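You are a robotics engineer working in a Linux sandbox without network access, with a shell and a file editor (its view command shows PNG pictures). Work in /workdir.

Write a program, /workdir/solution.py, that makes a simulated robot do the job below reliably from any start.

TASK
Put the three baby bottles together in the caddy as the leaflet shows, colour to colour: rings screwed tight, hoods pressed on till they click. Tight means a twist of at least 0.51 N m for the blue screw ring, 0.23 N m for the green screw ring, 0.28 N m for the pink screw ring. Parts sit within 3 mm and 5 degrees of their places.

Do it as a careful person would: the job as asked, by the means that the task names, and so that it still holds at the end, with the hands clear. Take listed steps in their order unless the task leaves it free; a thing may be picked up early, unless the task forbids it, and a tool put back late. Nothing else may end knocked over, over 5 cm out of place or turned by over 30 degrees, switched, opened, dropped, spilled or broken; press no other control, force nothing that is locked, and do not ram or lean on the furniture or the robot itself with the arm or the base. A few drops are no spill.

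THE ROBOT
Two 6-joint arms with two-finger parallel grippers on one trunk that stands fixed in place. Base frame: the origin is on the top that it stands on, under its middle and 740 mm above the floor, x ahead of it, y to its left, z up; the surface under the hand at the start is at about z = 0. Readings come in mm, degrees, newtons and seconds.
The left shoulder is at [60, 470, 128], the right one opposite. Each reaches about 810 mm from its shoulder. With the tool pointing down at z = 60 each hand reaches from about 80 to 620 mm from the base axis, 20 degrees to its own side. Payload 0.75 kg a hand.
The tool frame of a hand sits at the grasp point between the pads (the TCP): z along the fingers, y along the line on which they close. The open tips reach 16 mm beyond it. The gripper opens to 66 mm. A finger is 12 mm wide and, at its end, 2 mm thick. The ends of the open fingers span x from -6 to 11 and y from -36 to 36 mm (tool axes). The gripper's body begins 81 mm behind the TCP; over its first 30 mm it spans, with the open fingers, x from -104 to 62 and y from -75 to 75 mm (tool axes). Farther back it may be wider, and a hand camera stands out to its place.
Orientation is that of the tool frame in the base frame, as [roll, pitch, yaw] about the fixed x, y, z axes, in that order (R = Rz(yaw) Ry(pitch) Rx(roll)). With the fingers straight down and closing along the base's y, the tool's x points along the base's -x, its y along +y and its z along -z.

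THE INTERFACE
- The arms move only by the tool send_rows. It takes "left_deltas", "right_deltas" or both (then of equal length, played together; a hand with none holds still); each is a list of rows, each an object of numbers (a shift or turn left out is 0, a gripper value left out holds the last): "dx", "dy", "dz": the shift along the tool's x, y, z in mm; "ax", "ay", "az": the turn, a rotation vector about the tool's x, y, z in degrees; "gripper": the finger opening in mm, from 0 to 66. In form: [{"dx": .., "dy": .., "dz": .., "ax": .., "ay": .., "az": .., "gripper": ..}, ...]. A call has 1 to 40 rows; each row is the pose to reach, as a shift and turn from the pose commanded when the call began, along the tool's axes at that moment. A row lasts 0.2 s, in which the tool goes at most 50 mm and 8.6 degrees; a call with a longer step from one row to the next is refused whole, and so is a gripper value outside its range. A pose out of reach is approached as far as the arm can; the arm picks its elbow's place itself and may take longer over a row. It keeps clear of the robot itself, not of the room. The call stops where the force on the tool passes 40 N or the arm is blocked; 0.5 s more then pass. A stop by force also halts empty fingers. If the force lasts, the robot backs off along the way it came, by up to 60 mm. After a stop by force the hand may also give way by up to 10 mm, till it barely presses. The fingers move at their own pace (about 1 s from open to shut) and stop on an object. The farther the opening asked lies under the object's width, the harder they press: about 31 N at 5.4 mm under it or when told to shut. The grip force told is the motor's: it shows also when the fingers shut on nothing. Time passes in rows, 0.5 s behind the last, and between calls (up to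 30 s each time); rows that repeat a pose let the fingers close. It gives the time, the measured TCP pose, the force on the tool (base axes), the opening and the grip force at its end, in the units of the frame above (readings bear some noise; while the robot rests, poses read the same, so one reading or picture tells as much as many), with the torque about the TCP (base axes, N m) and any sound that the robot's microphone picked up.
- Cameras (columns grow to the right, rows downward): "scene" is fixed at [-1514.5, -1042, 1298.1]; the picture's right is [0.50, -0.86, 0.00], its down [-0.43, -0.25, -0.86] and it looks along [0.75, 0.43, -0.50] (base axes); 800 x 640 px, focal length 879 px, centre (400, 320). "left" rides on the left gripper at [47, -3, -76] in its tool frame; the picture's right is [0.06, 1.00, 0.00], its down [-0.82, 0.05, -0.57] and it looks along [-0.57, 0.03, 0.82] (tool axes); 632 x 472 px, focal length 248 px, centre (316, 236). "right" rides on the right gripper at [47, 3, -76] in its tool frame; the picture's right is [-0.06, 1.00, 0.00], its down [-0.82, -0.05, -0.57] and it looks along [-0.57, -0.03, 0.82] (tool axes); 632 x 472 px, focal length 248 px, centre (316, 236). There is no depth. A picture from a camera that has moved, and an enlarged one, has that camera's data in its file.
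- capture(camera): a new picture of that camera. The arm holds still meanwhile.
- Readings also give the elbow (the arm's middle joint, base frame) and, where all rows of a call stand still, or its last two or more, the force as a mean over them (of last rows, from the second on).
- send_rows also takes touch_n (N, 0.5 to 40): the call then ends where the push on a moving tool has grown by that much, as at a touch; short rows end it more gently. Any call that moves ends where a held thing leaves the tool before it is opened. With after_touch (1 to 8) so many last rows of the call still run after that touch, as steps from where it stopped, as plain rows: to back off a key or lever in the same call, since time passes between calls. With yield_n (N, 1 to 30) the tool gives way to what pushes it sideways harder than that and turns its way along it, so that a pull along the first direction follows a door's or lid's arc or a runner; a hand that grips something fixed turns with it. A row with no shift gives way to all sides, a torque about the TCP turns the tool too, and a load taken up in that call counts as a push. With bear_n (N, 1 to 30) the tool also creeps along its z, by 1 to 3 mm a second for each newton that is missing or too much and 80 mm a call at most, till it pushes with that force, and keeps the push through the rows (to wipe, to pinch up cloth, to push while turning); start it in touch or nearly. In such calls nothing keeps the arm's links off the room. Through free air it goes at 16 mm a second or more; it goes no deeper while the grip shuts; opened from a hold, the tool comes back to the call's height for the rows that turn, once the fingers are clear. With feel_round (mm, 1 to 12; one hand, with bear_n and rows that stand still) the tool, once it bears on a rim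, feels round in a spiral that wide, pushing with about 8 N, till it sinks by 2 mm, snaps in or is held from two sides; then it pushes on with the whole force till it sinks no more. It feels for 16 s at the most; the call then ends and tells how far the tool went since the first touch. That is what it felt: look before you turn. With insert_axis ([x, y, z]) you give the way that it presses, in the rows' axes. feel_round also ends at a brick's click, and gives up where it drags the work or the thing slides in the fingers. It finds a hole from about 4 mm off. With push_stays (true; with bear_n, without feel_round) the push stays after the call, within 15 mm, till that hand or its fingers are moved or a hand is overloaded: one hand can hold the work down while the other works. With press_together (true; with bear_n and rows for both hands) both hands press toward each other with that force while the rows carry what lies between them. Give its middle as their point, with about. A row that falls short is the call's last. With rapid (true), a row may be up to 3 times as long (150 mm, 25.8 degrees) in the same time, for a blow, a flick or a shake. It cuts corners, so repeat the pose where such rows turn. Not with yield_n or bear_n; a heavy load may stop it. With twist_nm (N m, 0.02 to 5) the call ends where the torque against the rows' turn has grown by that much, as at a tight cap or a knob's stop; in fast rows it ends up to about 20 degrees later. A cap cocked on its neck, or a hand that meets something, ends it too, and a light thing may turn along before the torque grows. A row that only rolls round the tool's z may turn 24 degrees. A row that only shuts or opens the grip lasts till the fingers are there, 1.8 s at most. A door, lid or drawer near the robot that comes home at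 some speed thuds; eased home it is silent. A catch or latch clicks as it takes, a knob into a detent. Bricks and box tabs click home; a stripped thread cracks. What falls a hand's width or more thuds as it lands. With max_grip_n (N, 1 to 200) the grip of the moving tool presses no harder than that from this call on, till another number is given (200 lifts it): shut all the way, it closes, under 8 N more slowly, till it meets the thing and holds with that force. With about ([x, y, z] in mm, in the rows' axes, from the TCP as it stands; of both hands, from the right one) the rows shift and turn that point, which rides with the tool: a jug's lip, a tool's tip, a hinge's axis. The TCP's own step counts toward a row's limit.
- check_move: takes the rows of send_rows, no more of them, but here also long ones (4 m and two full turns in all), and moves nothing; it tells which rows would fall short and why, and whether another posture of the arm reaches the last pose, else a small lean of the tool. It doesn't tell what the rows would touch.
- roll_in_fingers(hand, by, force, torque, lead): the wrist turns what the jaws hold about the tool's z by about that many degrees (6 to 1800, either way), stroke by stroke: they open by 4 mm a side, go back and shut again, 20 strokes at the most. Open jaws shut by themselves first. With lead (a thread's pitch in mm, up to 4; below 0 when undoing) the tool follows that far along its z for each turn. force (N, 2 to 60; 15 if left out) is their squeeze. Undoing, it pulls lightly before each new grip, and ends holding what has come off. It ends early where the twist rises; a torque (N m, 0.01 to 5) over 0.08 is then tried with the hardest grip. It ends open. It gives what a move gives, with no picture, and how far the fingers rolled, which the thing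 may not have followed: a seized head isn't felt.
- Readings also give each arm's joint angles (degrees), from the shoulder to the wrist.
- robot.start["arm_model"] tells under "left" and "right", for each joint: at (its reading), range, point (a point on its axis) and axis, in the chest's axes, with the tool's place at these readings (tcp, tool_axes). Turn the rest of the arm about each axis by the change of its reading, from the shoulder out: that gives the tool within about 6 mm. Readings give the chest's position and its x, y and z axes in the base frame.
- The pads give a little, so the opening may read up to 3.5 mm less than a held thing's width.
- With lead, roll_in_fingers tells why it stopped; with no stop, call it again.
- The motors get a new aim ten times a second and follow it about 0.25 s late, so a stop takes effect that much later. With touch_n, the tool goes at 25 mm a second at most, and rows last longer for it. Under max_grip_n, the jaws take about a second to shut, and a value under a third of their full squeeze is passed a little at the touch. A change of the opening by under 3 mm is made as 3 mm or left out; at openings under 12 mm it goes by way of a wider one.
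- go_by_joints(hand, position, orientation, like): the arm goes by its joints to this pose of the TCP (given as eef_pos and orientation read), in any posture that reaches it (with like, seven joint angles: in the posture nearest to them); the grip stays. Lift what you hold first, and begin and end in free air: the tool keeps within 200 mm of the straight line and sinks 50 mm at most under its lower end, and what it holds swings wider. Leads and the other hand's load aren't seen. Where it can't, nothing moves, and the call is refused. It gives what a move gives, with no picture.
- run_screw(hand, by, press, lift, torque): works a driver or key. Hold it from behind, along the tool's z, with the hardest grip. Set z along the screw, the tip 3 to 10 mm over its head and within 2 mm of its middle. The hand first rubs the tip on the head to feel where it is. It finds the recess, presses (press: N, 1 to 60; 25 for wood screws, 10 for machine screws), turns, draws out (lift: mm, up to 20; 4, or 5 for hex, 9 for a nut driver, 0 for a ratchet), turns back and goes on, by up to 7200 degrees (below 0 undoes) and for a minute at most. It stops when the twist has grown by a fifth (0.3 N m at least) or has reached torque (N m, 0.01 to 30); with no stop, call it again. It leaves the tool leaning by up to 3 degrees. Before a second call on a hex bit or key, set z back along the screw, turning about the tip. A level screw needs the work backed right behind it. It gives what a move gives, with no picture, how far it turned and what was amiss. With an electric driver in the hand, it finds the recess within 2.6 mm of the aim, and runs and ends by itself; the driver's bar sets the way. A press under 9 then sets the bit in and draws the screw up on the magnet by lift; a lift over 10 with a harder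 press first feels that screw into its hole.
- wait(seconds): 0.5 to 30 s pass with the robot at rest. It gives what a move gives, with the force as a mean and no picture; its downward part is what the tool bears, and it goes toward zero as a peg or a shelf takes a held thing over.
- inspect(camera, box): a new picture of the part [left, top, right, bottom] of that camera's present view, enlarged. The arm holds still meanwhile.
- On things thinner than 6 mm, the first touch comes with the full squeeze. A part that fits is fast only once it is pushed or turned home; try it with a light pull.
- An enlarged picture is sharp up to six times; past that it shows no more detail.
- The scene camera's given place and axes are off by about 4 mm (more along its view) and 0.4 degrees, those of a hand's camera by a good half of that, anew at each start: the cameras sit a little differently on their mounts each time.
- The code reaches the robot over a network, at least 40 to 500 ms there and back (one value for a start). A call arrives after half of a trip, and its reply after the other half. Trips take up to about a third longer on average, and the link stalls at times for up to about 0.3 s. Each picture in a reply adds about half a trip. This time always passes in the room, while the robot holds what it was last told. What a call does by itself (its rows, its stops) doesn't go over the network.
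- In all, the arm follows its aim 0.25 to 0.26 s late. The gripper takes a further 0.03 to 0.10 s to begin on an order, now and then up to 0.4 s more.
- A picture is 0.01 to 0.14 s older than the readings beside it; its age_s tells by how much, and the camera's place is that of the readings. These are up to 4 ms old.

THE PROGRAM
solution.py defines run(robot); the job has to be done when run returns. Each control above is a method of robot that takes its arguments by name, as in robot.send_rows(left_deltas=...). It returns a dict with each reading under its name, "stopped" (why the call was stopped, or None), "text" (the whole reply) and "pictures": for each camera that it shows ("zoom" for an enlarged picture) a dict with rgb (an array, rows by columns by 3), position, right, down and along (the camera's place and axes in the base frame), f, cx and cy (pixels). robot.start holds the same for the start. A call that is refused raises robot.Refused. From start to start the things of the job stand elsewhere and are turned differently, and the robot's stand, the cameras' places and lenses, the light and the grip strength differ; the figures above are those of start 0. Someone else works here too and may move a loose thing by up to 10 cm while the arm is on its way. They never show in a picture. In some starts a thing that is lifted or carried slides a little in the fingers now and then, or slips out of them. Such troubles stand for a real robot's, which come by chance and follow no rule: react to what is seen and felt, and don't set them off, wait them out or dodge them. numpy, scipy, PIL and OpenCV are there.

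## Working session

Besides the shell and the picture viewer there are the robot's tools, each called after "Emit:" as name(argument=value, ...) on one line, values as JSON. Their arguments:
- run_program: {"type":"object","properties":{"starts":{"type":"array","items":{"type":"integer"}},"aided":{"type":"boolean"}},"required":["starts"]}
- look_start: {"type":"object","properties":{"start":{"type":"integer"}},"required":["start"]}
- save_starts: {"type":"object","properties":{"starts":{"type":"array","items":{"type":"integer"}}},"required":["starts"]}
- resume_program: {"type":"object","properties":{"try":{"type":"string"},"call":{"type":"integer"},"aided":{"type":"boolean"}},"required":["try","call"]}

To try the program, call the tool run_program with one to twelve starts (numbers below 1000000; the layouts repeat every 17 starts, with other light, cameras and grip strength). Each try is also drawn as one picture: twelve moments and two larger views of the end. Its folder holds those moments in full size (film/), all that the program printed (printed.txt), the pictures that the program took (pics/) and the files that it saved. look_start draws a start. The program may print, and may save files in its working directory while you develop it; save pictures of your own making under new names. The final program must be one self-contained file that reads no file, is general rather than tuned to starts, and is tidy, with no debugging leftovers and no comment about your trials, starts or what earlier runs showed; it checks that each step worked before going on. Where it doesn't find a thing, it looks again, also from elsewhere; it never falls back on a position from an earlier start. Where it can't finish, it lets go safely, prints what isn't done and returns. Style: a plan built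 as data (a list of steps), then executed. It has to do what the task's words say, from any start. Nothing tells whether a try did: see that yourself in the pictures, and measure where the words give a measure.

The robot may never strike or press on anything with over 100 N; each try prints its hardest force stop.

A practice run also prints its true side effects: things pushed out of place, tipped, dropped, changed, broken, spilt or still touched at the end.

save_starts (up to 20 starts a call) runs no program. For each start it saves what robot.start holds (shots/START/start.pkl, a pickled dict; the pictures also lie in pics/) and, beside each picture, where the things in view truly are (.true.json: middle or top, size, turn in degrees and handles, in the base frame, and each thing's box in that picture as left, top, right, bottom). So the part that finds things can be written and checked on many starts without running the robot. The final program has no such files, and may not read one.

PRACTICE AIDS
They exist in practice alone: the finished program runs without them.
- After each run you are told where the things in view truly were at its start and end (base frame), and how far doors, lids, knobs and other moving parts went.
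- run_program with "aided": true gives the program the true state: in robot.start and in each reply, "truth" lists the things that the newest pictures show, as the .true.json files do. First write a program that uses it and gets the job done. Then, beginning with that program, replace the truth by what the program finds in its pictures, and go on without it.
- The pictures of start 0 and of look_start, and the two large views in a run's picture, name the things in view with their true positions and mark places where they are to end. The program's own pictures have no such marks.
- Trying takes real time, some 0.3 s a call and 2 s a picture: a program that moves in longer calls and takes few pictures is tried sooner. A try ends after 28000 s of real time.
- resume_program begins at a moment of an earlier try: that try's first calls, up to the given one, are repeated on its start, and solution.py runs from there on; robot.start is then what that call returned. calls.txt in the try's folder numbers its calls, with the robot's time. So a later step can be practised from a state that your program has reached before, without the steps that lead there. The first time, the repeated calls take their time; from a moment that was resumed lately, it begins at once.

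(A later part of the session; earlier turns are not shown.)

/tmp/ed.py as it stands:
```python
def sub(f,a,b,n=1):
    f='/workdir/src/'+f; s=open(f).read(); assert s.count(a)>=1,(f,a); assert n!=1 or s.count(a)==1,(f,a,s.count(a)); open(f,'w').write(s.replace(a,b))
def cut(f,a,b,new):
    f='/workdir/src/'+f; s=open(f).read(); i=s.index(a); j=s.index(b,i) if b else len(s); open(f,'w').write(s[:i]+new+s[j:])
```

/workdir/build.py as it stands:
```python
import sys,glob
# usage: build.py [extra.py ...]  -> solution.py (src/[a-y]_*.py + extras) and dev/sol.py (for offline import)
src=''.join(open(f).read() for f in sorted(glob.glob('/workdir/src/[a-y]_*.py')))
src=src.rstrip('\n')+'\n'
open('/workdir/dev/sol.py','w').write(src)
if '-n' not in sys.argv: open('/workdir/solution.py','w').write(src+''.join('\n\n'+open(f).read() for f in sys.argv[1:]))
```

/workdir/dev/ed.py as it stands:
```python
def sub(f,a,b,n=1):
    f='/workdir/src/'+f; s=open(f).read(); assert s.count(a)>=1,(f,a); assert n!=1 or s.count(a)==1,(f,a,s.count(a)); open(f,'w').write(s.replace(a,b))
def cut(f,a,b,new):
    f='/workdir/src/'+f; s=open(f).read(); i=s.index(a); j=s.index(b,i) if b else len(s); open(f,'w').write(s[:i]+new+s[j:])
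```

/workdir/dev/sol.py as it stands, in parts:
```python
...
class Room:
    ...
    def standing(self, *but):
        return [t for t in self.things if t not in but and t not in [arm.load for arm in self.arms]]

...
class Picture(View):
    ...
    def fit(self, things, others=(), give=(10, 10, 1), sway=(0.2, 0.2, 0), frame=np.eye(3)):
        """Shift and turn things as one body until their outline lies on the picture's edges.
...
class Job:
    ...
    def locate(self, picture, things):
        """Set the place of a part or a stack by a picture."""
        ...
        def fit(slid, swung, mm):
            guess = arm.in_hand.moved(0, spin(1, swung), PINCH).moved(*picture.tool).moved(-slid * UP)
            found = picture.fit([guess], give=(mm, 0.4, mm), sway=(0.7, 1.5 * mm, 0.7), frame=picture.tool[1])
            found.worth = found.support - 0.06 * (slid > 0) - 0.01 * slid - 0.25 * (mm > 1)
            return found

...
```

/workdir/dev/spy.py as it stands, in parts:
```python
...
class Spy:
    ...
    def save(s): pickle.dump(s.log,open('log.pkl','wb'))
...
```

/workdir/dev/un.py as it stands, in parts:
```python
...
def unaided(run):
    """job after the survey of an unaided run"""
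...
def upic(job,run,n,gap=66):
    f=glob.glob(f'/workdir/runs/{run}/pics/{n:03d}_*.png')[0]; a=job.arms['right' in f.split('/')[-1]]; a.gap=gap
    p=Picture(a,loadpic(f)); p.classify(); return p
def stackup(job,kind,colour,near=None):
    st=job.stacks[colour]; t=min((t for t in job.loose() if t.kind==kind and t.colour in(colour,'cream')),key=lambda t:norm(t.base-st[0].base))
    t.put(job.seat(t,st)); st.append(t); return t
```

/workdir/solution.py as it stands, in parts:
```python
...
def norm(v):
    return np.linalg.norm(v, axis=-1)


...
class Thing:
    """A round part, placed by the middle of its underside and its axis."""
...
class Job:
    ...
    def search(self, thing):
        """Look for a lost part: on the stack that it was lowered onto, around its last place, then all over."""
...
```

```bash
cd /workdir; sed -n '268,279p;528,558p;586,632p;703,800p' src/f_job.py; grep -n "click\|heard\|sound" src/b_arm.py
```

```text
        raise Trouble("there is no place to look from")

    def pressing(self, stack):
        """The arm, yaw and lean with which to press on a stack."""
        poses = lambda lean: [poking(stack[-1], YAWS, lean, height) for height in (0, 40)]
        options = [(arm, lean, self.room.ease(arm, poses(lean), skip=stack))
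                   for arm, lean in product(self.room.arms, LEANS)]
        arm, lean, ease = max(options, key=lambda option: option[2].max() - 0.2 * abs(option[1])
                              - 0.03 * norm(stack[0].base - option[0].shoulder))
        return arm, self.best_yaw(arm, ease, poses(lean)[1]), lean

    def screwing(self, stack, ways):
            ease = self.planner.place_ease(arm, arm.load, goal, under, arm.lean, arm.in_hand)
            yaw = self.planner.best_yaw(arm, ease, place_poses(goal, under, arm.in_hand, YAWS, arm.lean)[1])
        return yaw, *place_poses(goal, under, arm.in_hand, yaw, arm.lean)

    def place(self, arm, stack):
        """Put the load on top of a stack."""
        thing, gripped, handling = arm.load, arm.in_hand, HANDLING[arm.load.kind]
        for _ in range(4):
            before, axis = self.seat(thing, stack), arm.in_hand.axis
            yaw, _, over = self.poses_at(arm, before, stack)
            self.go(arm, self.planner.peeking(arm, before, stack, *over))
            self.check_hold(arm, thing)
            picture = self.look(arm)
            self.see_load(arm, picture)
            self.locate(picture, stack)
            goal = self.seat(thing, stack)
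            if norm(goal.base - before.base) > 10 or angle_between(axis, arm.in_hand.axis) > 10:
                continue
            _, (p, R), over = self.poses_at(arm, goal, stack, yaw)
            self.lowered = thing, stack
            arm.line(*over)
            arm.settle(over[0] - 12 * UP, R, 2, 4)
            arm.settle(p + (handling.entry + 7) * UP, R, 0.8, 3)
            self.set_down(arm, p + handling.drop * UP, R, list(handling.rubs))
            if arm.pose()[0][2] - p[2] < handling.leeway:
                if thing.kind == "teat":
                    self.work_in(arm, p, R, (gripped.base - arm.in_hand.base) @ gripped.axis)
                return self.let_go(arm, goal)
            arm.line(*over)
        raise Trouble(f"the {thing} does not go into its place")

    def rub(arm, p, R, radius):
        circle = radius * heading(np.arange(0, 361, 30))
        arm.bear(arm.solve(p + np.vstack([circle, 0 * UP]), R), -6 * UP)

    def work_in(self, arm, p, R, slid):
        """Rub a teat into the mouth: its plug is too short for the height to tell that it is in."""
        if slid > 2:        # its faint outline may have deceived: feel for the mouth
            self.set_down(arm, p - slid * UP, R, [])
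            p = np.r_[p[:2], min(p[2], arm.pose()[0][2])]
        self.rub(arm, p, R, 3)

    def let_go(self, arm, place):
        arm.grip(OPEN)
        arm.load.put(place)
        arm.load = arm.in_hand = None
        arm.line(*backed(*arm.pose(), 45))

    def put(self, kind, colour):
        """Add a part to the stack of its colour."""
        stack = self.stacks[colour]
        if stack[-1].kind != kind:
            self.fetch(kind, stack)
        self.find_lost()
        if not self.check_top(stack):
            stack.pop().lost = True
            raise Trouble(f"the {kind} does not sit in its place")

    def fetch(self, kind, stack):
        """Take a part to the top of a stack, by way of other places on the table if need be."""
        for _ in range(5):
            self.find_lost()
            thing = min((t for t in self.loose() if t.kind == kind and t.colour in (stack[0].colour, "cream")),
                        key=lambda t: norm(t.base - stack[0].base))
            goal, grasps = self.seat(thing, stack), self.planner.grasps(thing)
            carry = self.planner.carry(thing, grasps, goal, stack) if thing.tilt < 60 else None
            if carry:
                break
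            stand, (arm, lean) = self.planner.relay(thing, grasps, goal, stack)
            self.pick(arm, thing, lean)
            self.lay_down(arm, stand)
        else:
            raise Trouble(f"the {thing} cannot be brought to stand")
        arm, lean = carry
        self.pick(arm, thing, lean)
        self.place(arm, stack)
        stack.append(thing)

    # -- screwing a ring tight

    def take_ring(self, ring, how, yaw):
        how.arm.settle(*ring_grasp(ring, yaw, how.lean), 1.5, 1.5)
        how.arm.grip(0)
        self.check_hold(how.arm, ring)
        how.arm.relax()

    def run_down(self, ring, how):
        """Turn the ring down its thread, pressing so that the bottle doesn't turn along."""
        arm, floor = how.arm, PLATE_TOP + HANDLING["ring"].seat - THREAD_DEPTH
        left = 360 * (ring.base[2] - floor) / THREAD_LEAD + 130
        while left > 0:
            self.take_ring(ring, how, how.first)
            by = min(left, how.first - how.last)
            path = arm.solve(*wrenched(arm.pose(), ring, UP, 0, sweep(0, by)))
            arm.bear([path[0], *path], -18 * UP)
            arm.relax()
            arm.grip(OPEN - 4)
            left -= by
            ring.base[2] = max(floor, ring.base[2] - by * THREAD_LEAD / 360)
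            arm.follow(arm.solve(*ring_grasp(ring, sweep(how.first - by, how.first if left else how.yaw), how.lean)))

    def wrench(self, ring, how, harder):
        """Tilt the bottle until it jams in its cup, and twist the ring; tell whether it got tight."""
        arm, doubt = how.arm, 0.1 + 0.002 * abs(how.lean)     # the joints' friction shows in the torque
        wanted = max(1.3 - 0.1 * self.planner.setbacks, 1) * TIGHT_NM[ring.colour] + doubt
        self.take_ring(ring, how, how.yaw)
        start, twist, torque = arm.pose(), 0.0, 0.0
        held = lambda tilt, twist: arm.solve(*wrenched(start, ring, how.way, tilt, twist))
        turned = lambda: arm.pose()[1] @ start[1].T
        with suppress(Trouble):
            arm.bear([arm.q] * 2, -15 * UP)
            while torque < wanted and twist < 19:
                arm.bear([held(jamming_tilt(ring), twist)] * 2, (5 + harder) * how.way - (20 + 2 * harder) * UP)
                before, torque = torque, max(torque, arm.torque @ turned() @ UP)
                if twist and torque < before + 0.07 and norm(arm.force) < 31:     # the bottle slips
                    harder = min(harder + 1, 5)
                twist += np.clip((wanted - torque) / 0.07, 2, 4)
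        twist = -turn_of(turned())[2]
        arm.bear([held(5, twist), held(0, twist), held(0, twist)], -12 * UP)
        arm.relax()
        arm.grip(OPEN - 4)
        return torque >= wanted

    def tighten(self, kind, colour):
        self.find_lost()
        stack = self.stacks[colour]
        ring, middle = stack[-1], self.stacks["green"][0].base
        row = unit(self.stacks["pink"][0].base - middle)
        inward = [way for way in (row, -row) if way @ (ring.base - middle) < CUP_PITCH / 2]
        how = self.planner.screwing(stack, inward)
        arm, before = how.arm, lambda distance: backed(*ring_grasp(ring, how.first, how.lean), distance)
        self.go(arm, arm.solve(*before(BACK)))
        self.locate(self.look(arm), stack)
        arm.line(*before(BACK - 10))
        arm.line(*before(8))
        self.run_down(ring, how)
        proofs = 1 if abs(how.lean) <= 10 else 2    # a leaning hand feels the twist less surely
        for stroke in range(proofs + 2):
            if proofs:
                proofs -= self.wrench(ring, how, stroke)
        arm.line(*backed(*arm.pose(), 45))
        if not self.check_top(stack) or proofs:
            raise Trouble(f"the {ring} is not tight")

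    # -- pressing a hood on

    def press(self, kind, colour):
        """Press on the top of a stack with shut fingers, harder and harder, until it clicks."""
        self.find_lost()
        stack = self.stacks[colour]
        if self.planner.setbacks and not stack[-1].clicked:
            self.put(kind, colour)
        arm, yaw, lean = self.planner.pressing(stack)
        hood, above = stack[-1], lambda height: poking(stack[-1], yaw, lean, height)
        self.go(arm, arm.solve(*above(40)))
        self.locate(self.look(arm), stack)
        arm.grip(0, 10)
        arm.settle(*above(10), 1.5, 3)
        for force in range(10, 47, 6):
            try:
                arm.bear([arm.solve(*above(0))] * 2, -force * UP)
            finally:
                hood.clicked |= "snap" in arm.heard
            if hood.clicked:
                break
        arm.line(*above(30))
        arm.grip(OPEN)
        if not (self.check_top(stack) and hood.clicked):
            raise Trouble(f"the {hood} has not clicked on")
126:        self.heard = str(reply.get("heard") or "")
```

```bash
cd /workdir; grep -v "check_move$\|send_rows$\|capture$" runs/075_start280/calls.txt | cut -c1-200 | head -60; cat runs/075_start280/printed.txt | head -30; ls runs/075_start280/pics | grep png | tail -110 | tr '\n' ' '
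```

```text
1 0.9 s go_by_joints
4 3.6 s go_by_joints
make_room: the green cup is not where it was
tighten ring blue: the blue ring is not tight
tighten ring blue: the blue ring is not tight
tighten ring blue: the blue ring is not tight
press hood blue: the blue hood has not clicked on
press hood blue: the blue hood has not clicked on
press hood blue: the blue hood has not clicked on
press hood blue: the blue hood has not clicked on
press hood blue: the blue hood has not clicked on
press hood blue: the blue hood has not clicked on
press hood blue: the blue hood has not clicked on
press hood blue: the blue hood has not clicked on
press hood blue: the blue hood has not clicked on
press hood blue: the blue hood has not clicked on
press hood blue: the blue hood has not clicked on
press hood blue: the blue hood has not clicked on
not done: press hood blue, put hood green, press hood green, put hood pink, press hood pink
047_right.png 052_right.png 056_right.png 059_right.png 065_right.png 068_right.png 074_right.png 083_right.png 094_right.png 098_right.png 1001_right.png 1008_right.png 1017_right.png 101_right.png 1020_right.png 1024_right.png 1031_right.png 1040_right.png 1043_right.png 1047_right.png 1054_right.png 1063_right.png 1066_right.png 1071_right.png 1078_right.png 1088_right.png 1091_right.png 1095_right.png 1102_right.png 1110_right.png 1113_right.png 1117_right.png 111_right.png 1125_right.png 1133_right.png 1136_right.png 1140_right.png 124_right.png 128_right.png 131_right.png 140_right.png 154_right.png 157_right.png 160_right.png 169_right.png 182_right.png 185_right.png 188_right.png 198_right.png 211_right.png 216_left.png 219_left.png 229_left.png 241_left.png 244_left.png 248_left.png 257_left.png 276_left.png 279_left.png 282_left.png 291_left.png 308_left.png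 316_right.png 426_right.png 432_right.png 509_right.png 515_right.png 589_right.png 595_right.png 669_right.png 676_left.png 679_left.png 688_left.png 698_left.png 704_right.png 752_right.png 757_left.png 760_left.png 768_left.png 780_left.png 786_right.png 835_right.png 839_right.png 842_right.png 850_right.png 862_right.png 865_right.png 868_right.png 877_right.png 880_right.png 884_right.png 892_right.png 901_right.png 904_right.png 908_right.png 915_right.png 924_right.png 928_right.png 932_right.png 939_right.png 947_right.png 950_right.png 954_right.png 961_right.png 971_right.png 974_right.png 978_right.png 985_right.png 994_right.png 997_right.png 
```

```bash
cd /workdir; python3 - <<'E'
from PIL import Image, ImageDraw
ns=[862,865,868,877,880,884,901,904,908]
W,H=632,472
im=Image.new('RGB',(W*3,H*3))
for i,n in enumerate(ns):
    p=Image.open(f'runs/075_start280/pics/{n}_right.png').convert('RGB')
    ImageDraw.Draw(p).text((5,5),str(n),fill='yellow')
    im.paste(p,(W*(i%3),H*(i//3)))
im.resize((W*3*3//4,H*3*3//4)).save('pics/v.png')
E
sed -n '386,404p;444,463p;479,496p' src/f_job.py; sed -n '255,269p' src/f_job.py; grep -n "HANDLING = " -A8 src/f_job.py; grep -n "def seat" -A3 src/f_job.py
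```

```text
            thing.lost = thing.kind == "teat" and best.support < 0.8    # glare on the wood can look like one

    def slanting_pictures(self, stack, kind):
        """Pictures from three sides of where a kind of part sits in a stack."""
        point, misses = stack[0].at(60 if kind == "bottle" else 100), 0
        sides = [other[0].base for other in self.stacks.values() if other is not stack]
        for _ in range(3):
            self.go(*self.planner.viewpoint(self.busy, point, 185, (20, 30), sides))
            picture = self.look(self.busy)
            sides.append(picture.eye)
            try:
                self.locate(picture, stack)
            except Trouble:
                misses += 1
                if misses == 3:
                    raise
            else:
                yield picture

                self.search(thing)

    def locate(self, picture, things):
        """Set the place of a part or a stack by a picture."""
        fit = picture.fit(things, self.room.standing(*things) + picture.held, give=(6, 6, 1.5), sway=(0.2, 0.2, 5))
        if not fit.good:
            things[0].lost = True
            self.notice_caddy(picture)
            raise Trouble(f"the {things[0]} is not where it was")
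        self.shift(things, fit.thing)

    @staticmethod
    def shift(things, found):
        """Slide things over the table until the first is where it was found."""
        shift = (found.base - things[0].base) * [1, 1, 0]
        for thing in things:
            thing.base, thing.lost = thing.base + shift, False
        if 20 < things[0].tilt < 160:
            things[0].axis = found.axis

        arm.in_hand, picture.held = in_tool(best.thing, *picture.tool), [best.thing]

    def check_top(self, stack):
        """Whether the top part of a stack sits in its place, by most of the pictures that show it."""
        top, votes = stack[-1], 0
        enough = 2 if top.kind == "hood" else 1     # a hood that is pressed on askew would wedge
        for picture in self.slanting_pictures(stack, top.kind):
            fit = picture.fit([top], self.room.standing(top), give=(1, 1, 4), sway=(3, 3, 0))
            off = fit.thing.middle - top.middle
            straight = fit.thing.tilt < 6 and norm(off[:2]) < 3 and -5 < off[2] < 3
            if fit.seen > 0.55:
                votes += 1 if straight and fit.support > HANDLING[top.kind].proof else -1
            if votes == enough:
                break
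        return votes > 0

    # -- picking and placing

        return arm.solve(best, R)

    def viewpoint(self, handiest, point, distance, leans, unlike=()):
        """An arm and a near posture to look at a point, from another side than the given places."""
        R = pointing(YAWS[:, None], np.array(leans))
        for arm in (handiest, self.room.other(handiest)):
            p = point - R @ (arm.mount[0] + distance * arm.mount[1][:, 2])
            q, ease = arm.solve(p, R), self.room.ease(arm, [(p, R)])
            eyes = unit((p + R @ arm.mount[0] - point)[..., :2])
            alike = sum(np.maximum(80 - angle_between(eyes, unit((eye - point)[:2])), 0) for eye in unlike)
            worth = ease - 0.1 * norm(q - arm.q) - 0.5 * alike + self.whim(*ease.shape)
            if ease.max() > CRAMPED:
                return arm, q[ease > CRAMPED][np.argmax(worth[ease > CRAMPED])]
        raise Trouble("there is no place to look from")

26:HANDLING = {
27-    "bottle": Handling(68, 200, (44, 53), 40, 20, 50, 0, 24, 0, 10, (0, 8), (1.5, 2.5, 3.5), 0.48),
28-    "teat": Handling(18.5, 12, (13, 23), 25, -20, 10, 103, 3, 0, 4, (0, 25), (1.5, 2.5, 3.5), 0.67),
29-    # A ring within its leeway may have taken the thread; lifted, it would bring the bottle along.
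30-    "ring": Handling(14, 200, (39, 51), 38, 0, 50, 101, 8, 0, 8, (35,), (1.5, 2.5, 3.5), 0.58),
31-    # Let go on the ring's edge, a hood slips into place; pushed there, it would wedge.
32-    "hood": Handling(14, 200, (37, 53), 49.3, 10, 50, 99, 12, 11, 17, (0, 20), (), 0.58),
33-}
34-THREAD_LEAD, THREAD_DEPTH = 4.0, 6.0
497:    def seat(self, thing, stack):
498-        return Thing(thing.kind, thing.colour, [*stack[-1].base[:2], PLATE_TOP + HANDLING[thing.kind].seat])
499-
500-    def pick(self, arm, thing, lean):
```

View /workdir/pics/v.png

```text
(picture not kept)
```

```bash
cd /workdir; cat dev/t53.py; grep -n "^def \|^class " src/d_vision.py
```

```text
import re,glob,sys,numpy as np
num=lambda s:[float(x) for x in re.findall(r'-?\d+\.?\d*',s)]
R={}
for f in sorted(glob.glob('/workdir/runs/0[567]*/printed.txt')):
    for l in open(f):
        m=re.search(r'\[(\d+)\] fit (\w+) check_top sup (\S+) seen (\S+) d \[([^\]]*)\] .* tilt (\S+) \| \[([^\]]*)\] yaw \S+ tilt (\d+)',l)
        if m: R.setdefault(m.group(2),[]).append((float(m.group(3)),float(m.group(4)),float(m.group(6)),num(m.group(5))[2],int(m.group(8)),f.split('/')[-2][:3]+f.split('start')[1].split('/')[0].rjust(4),int(m.group(1))))
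for k,v in R.items():
    ok=np.array([x[:4] for x in v if x[4]<=3]); print(k,len(ok),'sup',np.percentile(ok[:,0],[0,2,5,10,50]).round(2),'seen',np.percentile(ok[:,1],[0,2,5,10,50]).round(2),'tilt',np.percentile(ok[:,2],[50,90,98,100]).round(1),'dz',np.percentile(ok[:,3],[0,50,98,100]).round(1))
    print('  low:',[x for x in v if x[4]<=3 and (x[0]<.62 or x[1]<.55)][:10])
    if k in('hood','ring'): print('  askew:',[x for x in v if x[4]>3])
12:def on_table(spot):
16:def ramp(x, zero, one):
20:class View:
84:class Picture(View):
252:class Fit:
```

```bash
cd /workdir; sed -n '84,112p;200,262p' src/d_vision.py; sed -n '331,363p' src/f_job.py; cat dev/t50.py | head -30; cat runs/075_start280/pics/877_right.json
```

```text
class Picture(View):
    """A hand camera's picture, with maps of how much each pixel looks like each colour."""

    def __init__(self, arm, data):
        axes = np.array([data[key] for key in ("right", "down", "along")]).T
        R = turn(turn_of(axes)) @ arm.drawn_mount[1].T
        super().__init__(arm, arm.unchain(data["position"] - R @ arm.drawn_mount[0], R))
        self.tone = np.sqrt(cv2.GaussianBlur(np.asarray(data["rgb"], np.float32), (0, 0), 0.7))
        self.held = []      # what is in the fingers

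    def tints(self):
        """Each pixel's colour relative to the table's, which undoes the light and the cast."""
        r, g, b = np.moveaxis(np.log((self.tone ** 2 + 8) / (self.arm.wood + 8), dtype=np.float32), -1, 0)
        cool = 0.86 * (b - g) - 0.51 * (r - g)      # from the table's colour to white and on to blue
        rosy = 0.86 * (r - g) + 0.51 * (b - g)      # from green to pink
        return cool / self.arm.vividness, rosy / self.arm.vividness, (r + g) / 2

    def classify(self):
        cool, rosy, light = self.tints()
        lit = ramp(light + 0.5 * np.maximum(cool - 0.5, 0) + abs(rosy), -1.2, -0.8)
        self.maps = {
            "pink": lit * ramp(rosy, 0.12, 0.28) * ramp(cool + 0.3 * rosy, -0.05, 0.1),
            "green": lit * ramp(rosy, -0.1, -0.25) * ramp(cool + 0.3 * rosy, 0.5, 0.4),
            "blue": lit * ramp(cool - 0.2 * np.maximum(light, -0.3), 0.44, 0.56)
            * ramp(abs(rosy + 0.3 * cool - 0.15), 0.45, 0.3),
            "cream": ramp(abs(rosy + 0.05), 0.22, 0.14) * ramp(cool, 0.44, 0.34) * ramp(light, -2.6, -2),
            "wood": ramp(cool, 0.3, 0.2) * ramp(abs(rosy), 0.2, 0.12) * ramp(light, -0.9, -0.6),
            "light": light,
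        }
                cv2.polylines(cv2.fillConvexPoly(mask, hull, 0), [hull], True, 0, 5)
        count, labels, stats, centres = cv2.connectedComponentsWithStats(
            cv2.morphologyEx(mask, cv2.MORPH_CLOSE, np.ones((3, 3))))
        for label in np.flatnonzero(stats[1:, cv2.CC_STAT_AREA] >= 25) + 1:
            spot = self.ground(centres[label], 20)
            if on_table(spot) and norm(spot - self.eye) < 750:
                yield labels == label, centres[label] + 0.5

    def overlap(self, thing, patch):
        """Slide a thing over the table onto a patch; give it and how much the two overlap."""
        rows, columns = np.nonzero(patch)
        own = np.c_[columns, rows] + 0.5
        for _ in range(2):
            corners = self.project(thing.middle + np.hypot(thing.radius, thing.height / 2) * CUBE)
            both = np.clip(np.vstack([corners, own]), 0, 2 * self.centre - 1)
            (left, top), (right, bottom) = both.min(0), both.max(0)
            pixels = np.mgrid[left:right:32j, top:bottom:32j].reshape(2, -1).T
            at = tuple(pixels.astype(int).T[::-1])
            model, real = thing.hides(self.eye, self.rays(pixels)) & (self.hidden[at] == 0), patch[at]
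            if not model.any():
                return thing, 0.0
            ends = self.ground(np.array([pixels[model].mean(0), own.mean(0)]), thing.middle[2])
            thing = thing.moved(ends[1] - ends[0])
        return thing, (model & real).sum() / (model | real).sum()

    def sightings(self, colour, shapes, known=()):
        """Fits of the parts that lie free on the table in one of the shapes (kind, tilt, yaw)."""
        for patch, centre in self.blobs(colour, known):
            guesses = []
            for kind, tilt, yaw in shapes:
                height = resting(kind, colour, UP, tilt).middle[2]
                guesses.append(self.overlap(resting(kind, colour, self.ground(centre, height), tilt, yaw), patch))
            guesses.sort(key=lambda guess: -guess[1])
            fits = []
            for thing, overlap in guesses[:5]:
                if overlap > max(0.75 * guesses[0][1], 0.2 if colour == "cream" else 0.5):
                    fit = self.fit([thing], known, give=(5, 5, 4), sway=(0.2, 0.2, 12))
                    fit.worth = fit.seen * (fit.support - 0.4) * (0.8 if colour == "cream" else overlap)
                    if fit.seen > 0.55 and fit.support > 0.55 and self.plausible(fit.thing):
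                        fits.append(fit)
            if fits:
                yield max(fits, key=lambda fit: fit.worth)

    def plausible(self, thing):
        """Whether it has wood around it, unlike a drawing, and a teat no colour in it."""
        _, pixels, normals, _, _ = self.contour([thing])
        if thing.kind == "teat" and any(
                self.sample(self.maps[c], pixels - 2 * normals).mean() > 0.15 for c in COLOURS):
            return False
        return thing.kind == "cup" or self.sample(self.maps["wood"], pixels + 6 * normals).mean() > 0.4


class Fit:
    """Things as a picture shows them: the share of their outline in view, and of that confirmed."""

    def __init__(self, picture, things, support, seen):
        self.picture, self.things, self.thing = picture, things, things[0]
        self.support, self.seen = support, seen
        self.good = support > 0.45 and seen > 0.2
    # -- looking

    def capture(self, arm):
        return Picture(arm, self.robot.capture(camera=arm.name)["pictures"][arm.name])

    def look_around(self):
        """Survey the table; each further attempt adds pictures from other places."""
        change = len(self.overviews) / (2 * len(VIEWS)) * np.array([-7, -15, 10, 20, 0])
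        for arm in sorted(self.arms, key=lambda arm: -arm.q[0]):
            for view in VIEWS:
                with suppress(Trouble):
                    self.go(arm, view_posture(arm, view + change))
                self.overviews.append(self.capture(arm))
        survey(self.room, self.overviews)
        self.stacks = {t.colour: [t] for t in self.room.things if t.kind == "cup"}
        if len(self.room.things) < len(SECTIONS) * len(COLOURS):
            raise Trouble("not all of the parts are in sight")
        self.overviews.clear()

    def look(self, arm):
        """Take a picture, and note any loose part in it that is no longer where it was."""
        picture = self.capture(arm)
        picture.classify()
        picture.held = [arm.in_hand.moved(*picture.tool)] if arm.load else []
        self.notice_caddy(picture)
        for thing in self.loose():
            others = self.room.standing(thing) + picture.held
            if not thing.lost and norm(thing.middle - picture.eye) < 350 and picture.share_seen([thing], others) > 0.8:
                thing.lost = picture.fit([thing], others, give=(4, 4, 3)).support < 0.35
            if thing.lost:
                self.notice(picture, thing, others)
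        return picture

import re,glob,sys,numpy as np
num=lambda s:[float(x) for x in re.findall(r'-?\d+\.?\d*',s)]
kind=sys.argv[1]; half={'ring':8,'hood':25.1,'teat':19.5,'bottle':52.85}[kind]
E=[]
for f in sorted(glob.glob('/workdir/runs/0[4567]*/printed.txt')):
    if int(f.split('/')[-2][:3])<int(sys.argv[2]): continue
    txt=open(f).read()
    for sec in txt.split('== ')[1:]:
        head=sec.split('\n')[0]
        if f"put ['{kind}'" not in head: continue
        lines=sec.split('\n'); pk=[i for i,l in enumerate(lines) if 'picked' in l]
        if not pk: continue
        L=lines[pk[-1]:]
        dn=[l for l in L if ' down ' in l and '|' in l and '?' not in l]
        loc=[l for l in L if 'locate' in l]; ld=[l for l in L if ' load ' in l]
        if not dn or not loc: continue
        zs=[(num(l.split(' at ')[1])[2], num(l.split(' F ')[1])[2], num(l.split('|')[1])[2]-half) for l in dn]
        d=num(loc[0].split(' d ')[1])[2]
        print(f.split('/')[-2],head.split()[3][1:-2], re.findall(r'(\w+) lean (-?\d+)',lines[pk[-1]])[0],f'dz {d}',' '.join(f'{a:.1f}/{c:.0f}({b:.0f})' for a,b,c in zs))
        E.append(zs[-1][0]-zs[-1][2])
print(np.mean(E),np.std(E),np.sort(E).round(1))
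{"position": [107.8, -279.2, 188.5], "right": [-0.9941, -0.105, 0.0248], "down": [-0.0195, 0.4012, 0.9158], "along": [-0.1061, 0.9099, -0.4009], "f": 248.4, "cx": 316.0, "cy": 236.0, "age_s": 0.049}
```

Emit:
save_starts(starts=[280])

```text
shots/280: start.pkl, pics/000_scene.true.json, pics/000_right.true.json, pics/000_left.true.json
```

```bash
cd /workdir; cat dev/un.py; sed -n '305,316p' src/f_job.py
```

```text
import sys; sys.path.insert(0,'/workdir/dev')
from off import *
import os
def unaided(run):
    """job after the survey of an unaided run"""
    n=int(run.split('start')[1]); job=Job(FR(n)); fn=f'/tmp/un_{run}.pkl'
    if not os.path.exists(fn):
        P=[Picture(job.arms[h=='right'],loadpic(f)) for h,f in run_pics(run)[:16]]
        survey(job.room,P)
        pickle.dump(([{k:v for k,v in a.__dict__.items() if k!='robot'} for a in job.arms],[(t.kind,t.colour,t.base,t.axis) for t in job.room.things],job.room.leaflet),open(fn,'wb'))
    A,T,job.room.leaflet=pickle.load(open(fn,'rb')); job.room.floor=0
    for a,d in zip(job.arms,A): a.__dict__.update(d)
    job.room.things=[Thing(*t) for t in T]; job.stacks={t.colour:[t] for t in job.room.things if t.kind=='cup'}
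    return job
def upic(job,run,n,gap=66):
    f=glob.glob(f'/workdir/runs/{run}/pics/{n:03d}_*.png')[0]; a=job.arms['right' in f.split('/')[-1]]; a.gap=gap
    p=Picture(a,loadpic(f)); p.classify(); return p
def stackup(job,kind,colour,near=None):
    st=job.stacks[colour]; t=min((t for t in job.loose() if t.kind==kind and t.colour in(colour,'cream')),key=lambda t:norm(t.base-st[0].base))
    t.put(job.seat(t,st)); st.append(t); return t
class Job:
    def __init__(self, robot):
        self.robot = robot
        self.arms = [Arm(robot, "left"), Arm(robot, "right")]
        self.room = Room(self.arms)
        self.planner = Planner(self.room)
        self.stacks = {}        # for each colour its cup and what stands in it, from the bottom up
        self.lowered = None, None   # the part that was last lowered onto a stack, and that stack
        self.berth = None           # where the cups are to be slid to
        self.busy = self.arms[0]
        self.overviews = []
```

```bash
cd /workdir; python3 build.py -n >/dev/null; cat > /tmp/r.py <<'E'
import sys; sys.path.insert(0,'/workdir/dev')
from un import *
run='075_start280'; job=unaided(run)
for c,xy in (('blue',(92,-116)),('green',(176,-111)),('pink',(260,-105))):
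    job.stacks[c][0].base[:2]=xy
    for k in ('bottle','teat','ring'): stackup(job,k,c).base[2]-=6*(k=='ring')
top=stackup(job,'hood','blue'); st=job.stacks['blue']
for n in (862,865,877,880,884,901,904,908,924,928,932):
    p=upic(job,run,n)
    try: job.locate(p,st); job.locate(p,st)
    except Trouble as e: print(n,e); continue
    f=p.fit([top],job.room.standing(top),give=(1,1,4),sway=(3,3,0))
    print(n,round(f.support,2),round(f.seen,2),(f.thing.middle-top.middle).round(1),round(f.thing.tilt,1))
E
timeout 100 python3 /tmp/r.py
```

```text
862 0.77 1.0 [-0.3 -0.1  0.8] 1.5
865 0.78 1.0 [-0.3 -0.   0.9] 1.3
877 0.96 1.0 [-0.2 -1.5 -1.7] 6.8
880 0.92 1.0 [-0.1 -1.4 -1.5] 7.0
884 0.93 1.0 [ 0.7  0.4 -0. ] 6.9
901 0.96 1.0 [-0.2 -1.3 -1.5] 6.9
904 0.95 1.0 [-0.2 -1.4 -1.3] 6.9
908 0.92 1.0 [ 0.6  0.5 -0.3] 7.0
924 0.95 1.0 [-0.3 -1.3 -1.3] 6.7
928 0.8 1.0 [-0.7 -0.7 -0.5] 2.6
932 0.89 1.0 [ 0.5  0.7 -0.2] 7.0
```

```bash
cd /workdir; grep -n "clicked" src/*.py; python3 - <<'E'
import sys; sys.path.insert(0,'dev')
from ed import *
sub('f_job.py','''        enough = 2 if top.kind == "hood" else 1     # a hood that is pressed on askew would wedge
''','''        enough = 2 if top.kind == "hood" and not top.clicked else 1     # pressed on askew, a hood would wedge
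''')
sub('f_job.py','''            straight = fit.thing.tilt < 6 and norm(off[:2]) < 3 and -5 < off[2] < 3
''','''            upright = top.clicked or fit.thing.tilt < 6     # only a straight hood clicks
            straight = upright and norm(off[:2]) < 3 and -5 < off[2] < 3
''')
E
python3 build.py; diff keep/v075.py solution.py; cp solution.py keep/v076.py; rm -rf keep/src076; cp -r src keep/src076
python3 -c "
import solution as s
print(s.Thing('ring','blue',[0,0,0]).clicked)"
```

```text
src/a_geometry.py:114:        self.lost = self.clicked = False
src/f_job.py:775:        if self.planner.setbacks and not stack[-1].clicked:
src/f_job.py:787:                hood.clicked |= "snap" in arm.heard
src/f_job.py:788:            if hood.clicked:
src/f_job.py:792:        if not (self.check_top(stack) and hood.clicked):
src/f_job.py:793:            raise Trouble(f"the {hood} has not clicked on")
1474c1474
<         enough = 2 if top.kind == "hood" else 1     # a hood that is pressed on askew would wedge
---
>         enough = 2 if top.kind == "hood" and not top.clicked else 1     # pressed on askew, a hood would wedge
1478c1478,1479
<             straight = fit.thing.tilt < 6 and norm(off[:2]) < 3 and -5 < off[2] < 3
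---
>             upright = top.clicked or fit.thing.tilt < 6     # only a straight hood clicks
>             straight = upright and norm(off[:2]) < 3 and -5 < off[2] < 3
False
```

Emit:
run_program(starts=[297,289,290,292,299], aided=false)

```text
start 297: the program ran to its end; ended at 1428 s after 803 calls; force stops 0; side effects: none; picture: runs/077_start297/film.png
truly, at the start (base frame, mm): bottle caddy middle [191.0, -36.0, 17.0], turned 21.0 degrees; blue baby bottle middle [186.0, -220.0, 53.0], turned 80.0 degrees; bottle teat middle [399.0, 19.0, 20.0], turned -14.0 degrees; green baby bottle middle [377.0, -104.0, 53.0], turned 134.0 degrees; bottle teat middle [377.0, 528.0, 20.0], turned -21.0 degrees; pink baby bottle middle [157.0, -364.0, 53.0], turned 44.0 degrees; bottle teat middle [223.0, 390.0, 20.0], turned 0.0 degrees; blue screw ring middle [303.0, 288.0, 8.0], turned 6.0 degrees; blue bottle hood middle [210.0, 164.0, 26.0], turned -117.0 degrees; green screw ring middle [212.0, 296.0, 8.0], turned -103.0 degrees; green bottle hood middle [306.0, -291.0, 26.0], turned 94.0 degrees; pink screw ring middle [407.0, 214.0, 8.0], turned 68.0 degrees; pink bottle hood middle [506.0, -252.0, 26.0], turned 108.0 degrees; baby bottle leaflet middle [608.0, 52.0, 133.0], turned -84.0 degrees
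truly, at the end (base frame, mm): bottle caddy middle [218.0, -43.0, 17.0], turned 39.0 degrees; blue baby bottle middle [151.0, -96.0, 63.0], turned -55.0 degrees; green baby bottle middle [218.0, -43.0, 63.0], turned 46.0 degrees; pink baby bottle middle [284.0, 10.0, 63.0], turned -170.0 degrees; blue screw ring middle [151.0, -96.0, 113.0], turned -176.0 degrees; blue bottle hood middle [151.0, -96.0, 135.0], turned -117.0 degrees; green bottle hood middle [218.0, -43.0, 135.0], turned 100.0 degrees; pink screw ring middle [284.0, 10.0, 113.0], turned 72.0 degrees; pink bottle hood middle [284.0, 10.0, 135.0], turned 38.0 degrees
put teat blue: the teat does not sit in its place
the teat is nowhere clearly to be seen
put teat blue: the teat is not in the fingers
put ring green: the green ring has moved
put ring green: the green ring has moved
all three bottles are put together

start 289: the program ran to its end; ended at 978 s after 634 calls; force stops 0; side effects: none; picture: runs/077_start289/film.png
truly, at the start (base frame, mm): bottle caddy middle [179.0, 64.0, 17.0], turned -94.0 degrees; blue baby bottle middle [404.0, -413.0, 53.0], turned -61.0 degrees; bottle teat middle [111.0, 308.0, 20.0], turned -172.0 degrees; green baby bottle middle [567.0, -233.0, 53.0], turned -55.0 degrees; bottle teat middle [437.0, 55.0, 20.0], turned -22.0 degrees; pink baby bottle middle [398.0, -95.0, 53.0], turned 84.0 degrees; bottle teat middle [416.0, 457.0, 20.0], turned 168.0 degrees; blue screw ring middle [321.0, 123.0, 8.0], turned -83.0 degrees; blue bottle hood middle [328.0, -192.0, 26.0], turned 133.0 degrees; green screw ring middle [330.0, 293.0, 8.0], turned 136.0 degrees; green bottle hood middle [241.0, -318.0, 26.0], turned 53.0 degrees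; pink screw ring middle [215.0, 333.0, 8.0], turned -87.0 degrees; pink bottle hood middle [88.0, -339.0, 26.0], turned -56.0 degrees; baby bottle leaflet middle [641.0, 96.0, 133.0], turned -94.0 degrees
truly, at the end (base frame, mm): bottle caddy middle [176.0, 75.0, 17.0], turned -96.0 degrees; blue baby bottle middle [184.0, 158.0, 63.0], turned -167.0 degrees; green baby bottle middle [177.0, 74.0, 63.0], turned -144.0 degrees; pink baby bottle middle [167.0, -9.0, 63.0], turned -60.0 degrees; blue screw ring middle [184.0, 158.0, 113.0], turned -54.0 degrees; blue bottle hood middle [184.0, 158.0, 135.0], turned 97.0 degrees; green bottle hood middle [177.0, 74.0, 135.0], turned 56.0 degrees; pink screw ring middle [167.0, -9.0, 113.0], turned 64.0 degrees; pink bottle hood middle [167.0, -9.0, 135.0], turned -145.0 degrees
put ring green: the green ring has moved
all three bottles are put together

start 290: the program ran to its end; ended at 1232 s after 619 calls; force stops 0; side effects: none; picture: runs/077_start290/film.png
truly, at the start (base frame, mm): bottle caddy middle [410.0, -120.0, 17.0], turned 82.0 degrees; blue baby bottle middle [211.0, -388.0, 53.0], turned -100.0 degrees; bottle teat middle [350.0, 200.0, 20.0], turned -134.0 degrees; green baby bottle middle [262.0, 0.0, 53.0], turned 112.0 degrees; bottle teat middle [432.0, 118.0, 20.0], turned 159.0 degrees; pink baby bottle middle [318.0, -408.0, 53.0], turned 38.0 degrees; bottle teat middle [188.0, 33.0, 20.0], turned -171.0 degrees; blue screw ring middle [274.0, -247.0, 8.0], turned -178.0 degrees; blue bottle hood middle [186.0, -604.0, 26.0], turned 77.0 degrees; green screw ring middle [107.0, 146.0, 8.0], turned 60.0 degrees; green bottle hood middle [528.0, -329.0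, 26.0], turned 97.0 degrees; pink screw ring middle [347.0, 287.0, 8.0], turned -138.0 degrees; pink bottle hood middle [341.0, -550.0, 26.0], turned 17.0 degrees; baby bottle leaflet middle [618.0, -64.0, 133.0], turned -83.0 degrees
truly, at the end (base frame, mm): bottle caddy middle [406.0, -124.0, 17.0], turned 84.0 degrees; blue baby bottle middle [397.0, -208.0, 63.0], turned 114.0 degrees; bottle teat middle [416.0, -41.0, 132.0], turned -71.0 degrees; green baby bottle middle [406.0, -124.0, 63.0], turned -92.0 degrees; bottle teat middle [406.0, -124.0, 132.0], turned -22.0 degrees; pink baby bottle middle [416.0, -40.0, 63.0], turned 29.0 degrees; bottle teat middle [397.0, -209.0, 132.0], turned 20.0 degrees; blue screw ring middle [397.0, -208.0, 113.0], turned -151.0 degrees; blue bottle hood middle [397.0, -208.0, 135.0], turned 176.0 degrees; green screw ring middle [406.0, -124.0, 113.0], turned -60.0 degrees; green bottle hood middle [406.0, -124.0, 135.0], turned 106.0 degrees; pink screw ring middle [416.0, -40.0, 113.0], turned 68.0 degrees; pink bottle hood middle [416.0, -40.0, 135.0], turned -24.0 degrees
all three bottles are put together

start 292: the program ran to its end; ended at 1003 s after 586 calls; force stops 0; side effects: none; picture: runs/077_start292/film.png
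truly, at the start (base frame, mm): bottle caddy middle [273.0, -8.0, 17.0], turned -1.0 degrees; blue baby bottle middle [278.0, -378.0, 53.0], turned 47.0 degrees; bottle teat middle [429.0, 282.0, 20.0], turned 145.0 degrees; green baby bottle middle [383.0, -159.0, 53.0], turned -60.0 degrees; bottle teat middle [219.0, 300.0, 20.0], turned 3.0 degrees; pink baby bottle middle [52.0, -313.0, 53.0], turned 37.0 degrees; blue screw ring middle [417.0, 101.0, 8.0], turned -160.0 degrees; blue bottle hood middle [289.0, -166.0, 26.0], turned 155.0 degrees; green screw ring middle [284.0, 135.0, 8.0], turned 54.0 degrees; green bottle hood middle [365.0, -418.0, 26.0], turned 71.0 degrees; pink screw ring middle [328.0, 219.0, 8.0], turned 153.0 degrees; pink bottle hood middle [565.0, -250.0, 26.0], turned 148.0 degrees; baby bottle leaflet middle [611.0, 34.0, 133.0], turned -93.0 degrees
truly, at the end (base frame, mm): bottle caddy middle [274.0, -7.0, 17.0], turned -1.0 degrees; blue baby bottle middle [189.0, -5.0, 63.0], turned -31.0 degrees; bottle teat middle [274.0, -7.0, 132.0], turned 117.0 degrees; green baby bottle middle [274.0, -7.0, 63.0], turned -141.0 degrees; bottle teat middle [189.0, -5.0, 132.0], turned -85.0 degrees; pink baby bottle middle [358.0, -9.0, 63.0], turned 166.0 degrees; bottle teat middle [357.0, -8.0, 132.0], turned -47.0 degrees; blue screw ring middle [189.0, -5.0, 113.0], turned -68.0 degrees; blue bottle hood middle [189.0, -5.0, 135.0], turned 168.0 degrees; green screw ring middle [274.0, -7.0, 113.0], turned 81.0 degrees; green bottle hood middle [274.0, -7.0, 135.0], turned 80.0 degrees; pink screw ring middle [358.0, -9.0, 113.0], turned 92.0 degrees; pink bottle hood middle [358.0, -9.0, 135.0], turned 37.0 degrees
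all three bottles are put together

start 299: the program ran to its end; ended at 916 s after 574 calls; force stops 0; side effects: none; picture: runs/077_start299/film.png
truly, at the start (base frame, mm): bottle caddy middle [272.0, -91.0, 17.0], turned -176.0 degrees; blue baby bottle middle [280.0, -212.0, 53.0], turned 121.0 degrees; bottle teat middle [304.0, 37.0, 20.0], turned 132.0 degrees; green baby bottle middle [271.0, -361.0, 53.0], turned -163.0 degrees; bottle teat middle [217.0, 257.0, 20.0], turned 27.0 degrees; pink baby bottle middle [352.0, -364.0, 53.0], turned -140.0 degrees; bottle teat middle [345.0, 280.0, 20.0], turned -157.0 degrees; blue screw ring middle [318.0, 353.0, 8.0], turned 119.0 degrees; blue bottle hood middle [377.0, 39.0, 26.0], turned 84.0 degrees; green screw ring middle [114.0, 234.0, 8.0], turned 27.0 degrees; green bottle hood middle [499.0, -263.0, 26.0], turned -145.0 degrees; pink screw ring middle [141.0, 348.0, 8.0], turned 174.0 degrees; pink bottle hood middle [59.0, -131.0, 26.0], turned -107.0 degrees; baby bottle leaflet middle [577.0, 89.0, 133.0], turned -99.0 degrees
truly, at the end (base frame, mm): bottle caddy middle [270.0, -95.0, 17.0], turned -177.0 degrees; blue baby bottle middle [354.0, -90.0, 63.0], turned -16.0 degrees; bottle teat middle [355.0, -89.0, 132.0], turned -24.0 degrees; green baby bottle middle [270.0, -94.0, 63.0], turned 109.0 degrees; bottle teat middle [270.0, -94.0, 132.0], turned 20.0 degrees; pink baby bottle middle [186.0, -99.0, 63.0], turned -77.0 degrees; bottle teat middle [186.0, -100.0, 132.0], turned 174.0 degrees; blue screw ring middle [354.0, -90.0, 113.0], turned 147.0 degrees; blue bottle hood middle [354.0, -90.0, 135.0], turned 73.0 degrees; green screw ring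 middle [270.0, -94.0, 113.0], turned 139.0 degrees; green bottle hood middle [270.0, -94.0, 135.0], turned -118.0 degrees; pink screw ring middle [186.0, -99.0, 113.0], turned -12.0 degrees; pink bottle hood middle [186.0, -99.0, 135.0], turned -147.0 degrees
all three bottles are put together
```

```bash
cd /workdir; cmp solution.py runs/077_start297/solution.py && echo same; ls runs/077_start297/film; python3 - <<'E'
import glob,re
from PIL import Image, ImageDraw
runs=['077_start297','077_start289','075_start285','075_start287','075_start293']
W,H=316,236
im=Image.new('RGB',(W*6,H*len(runs)))
for r,run in enumerate(runs):
    fs=sorted(glob.glob(f'runs/{run}/pics/*.png'),key=lambda f:int(re.search(r'/(\d+)_',f).group(1)))
    for c,k in enumerate((-27,-25,-23,-21,-19,-1)):
        p=Image.open(fs[k]).convert('RGB').resize((W,H)); ImageDraw.Draw(p).text((4,4),run[-3:]+' '+fs[k].split('/')[-1],fill='yellow')
        im.paste(p,(W*c,H*r))
im.save('pics/v.png')
E
grep -n "#" solution.py | grep -i "run \|start\|trial\|tried\|earlier\|debug\|todo"; grep -n "print(\|^import\|^from" solution.py; python3 -m pyflakes solution.py 2>&1 | head
```

```text
same
00_0s.png
01_34s.png
02_103s.png
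03_150s.png
04_232s.png
05_329s.png
06_512s.png
07_705s.png
08_870s.png
09_1017s.png
10_1251s.png
11_1428s.png
7:from collections import namedtuple
8:from contextlib import suppress
9:from itertools import islice, product
11:import cv2
12:import numpy as np
13:from scipy.optimize import least_squares
14:from scipy.spatial.transform import Rotation
1428:        print(f"the {thing} is nowhere clearly to be seen")
1805:            print(f"{' '.join((action, *arguments))}: {trouble}")
1820:    print("not done: " + ", ".join(map(" ".join, steps)) if steps else "all three bottles are put together")
python3.13: No module named pyflakes
```

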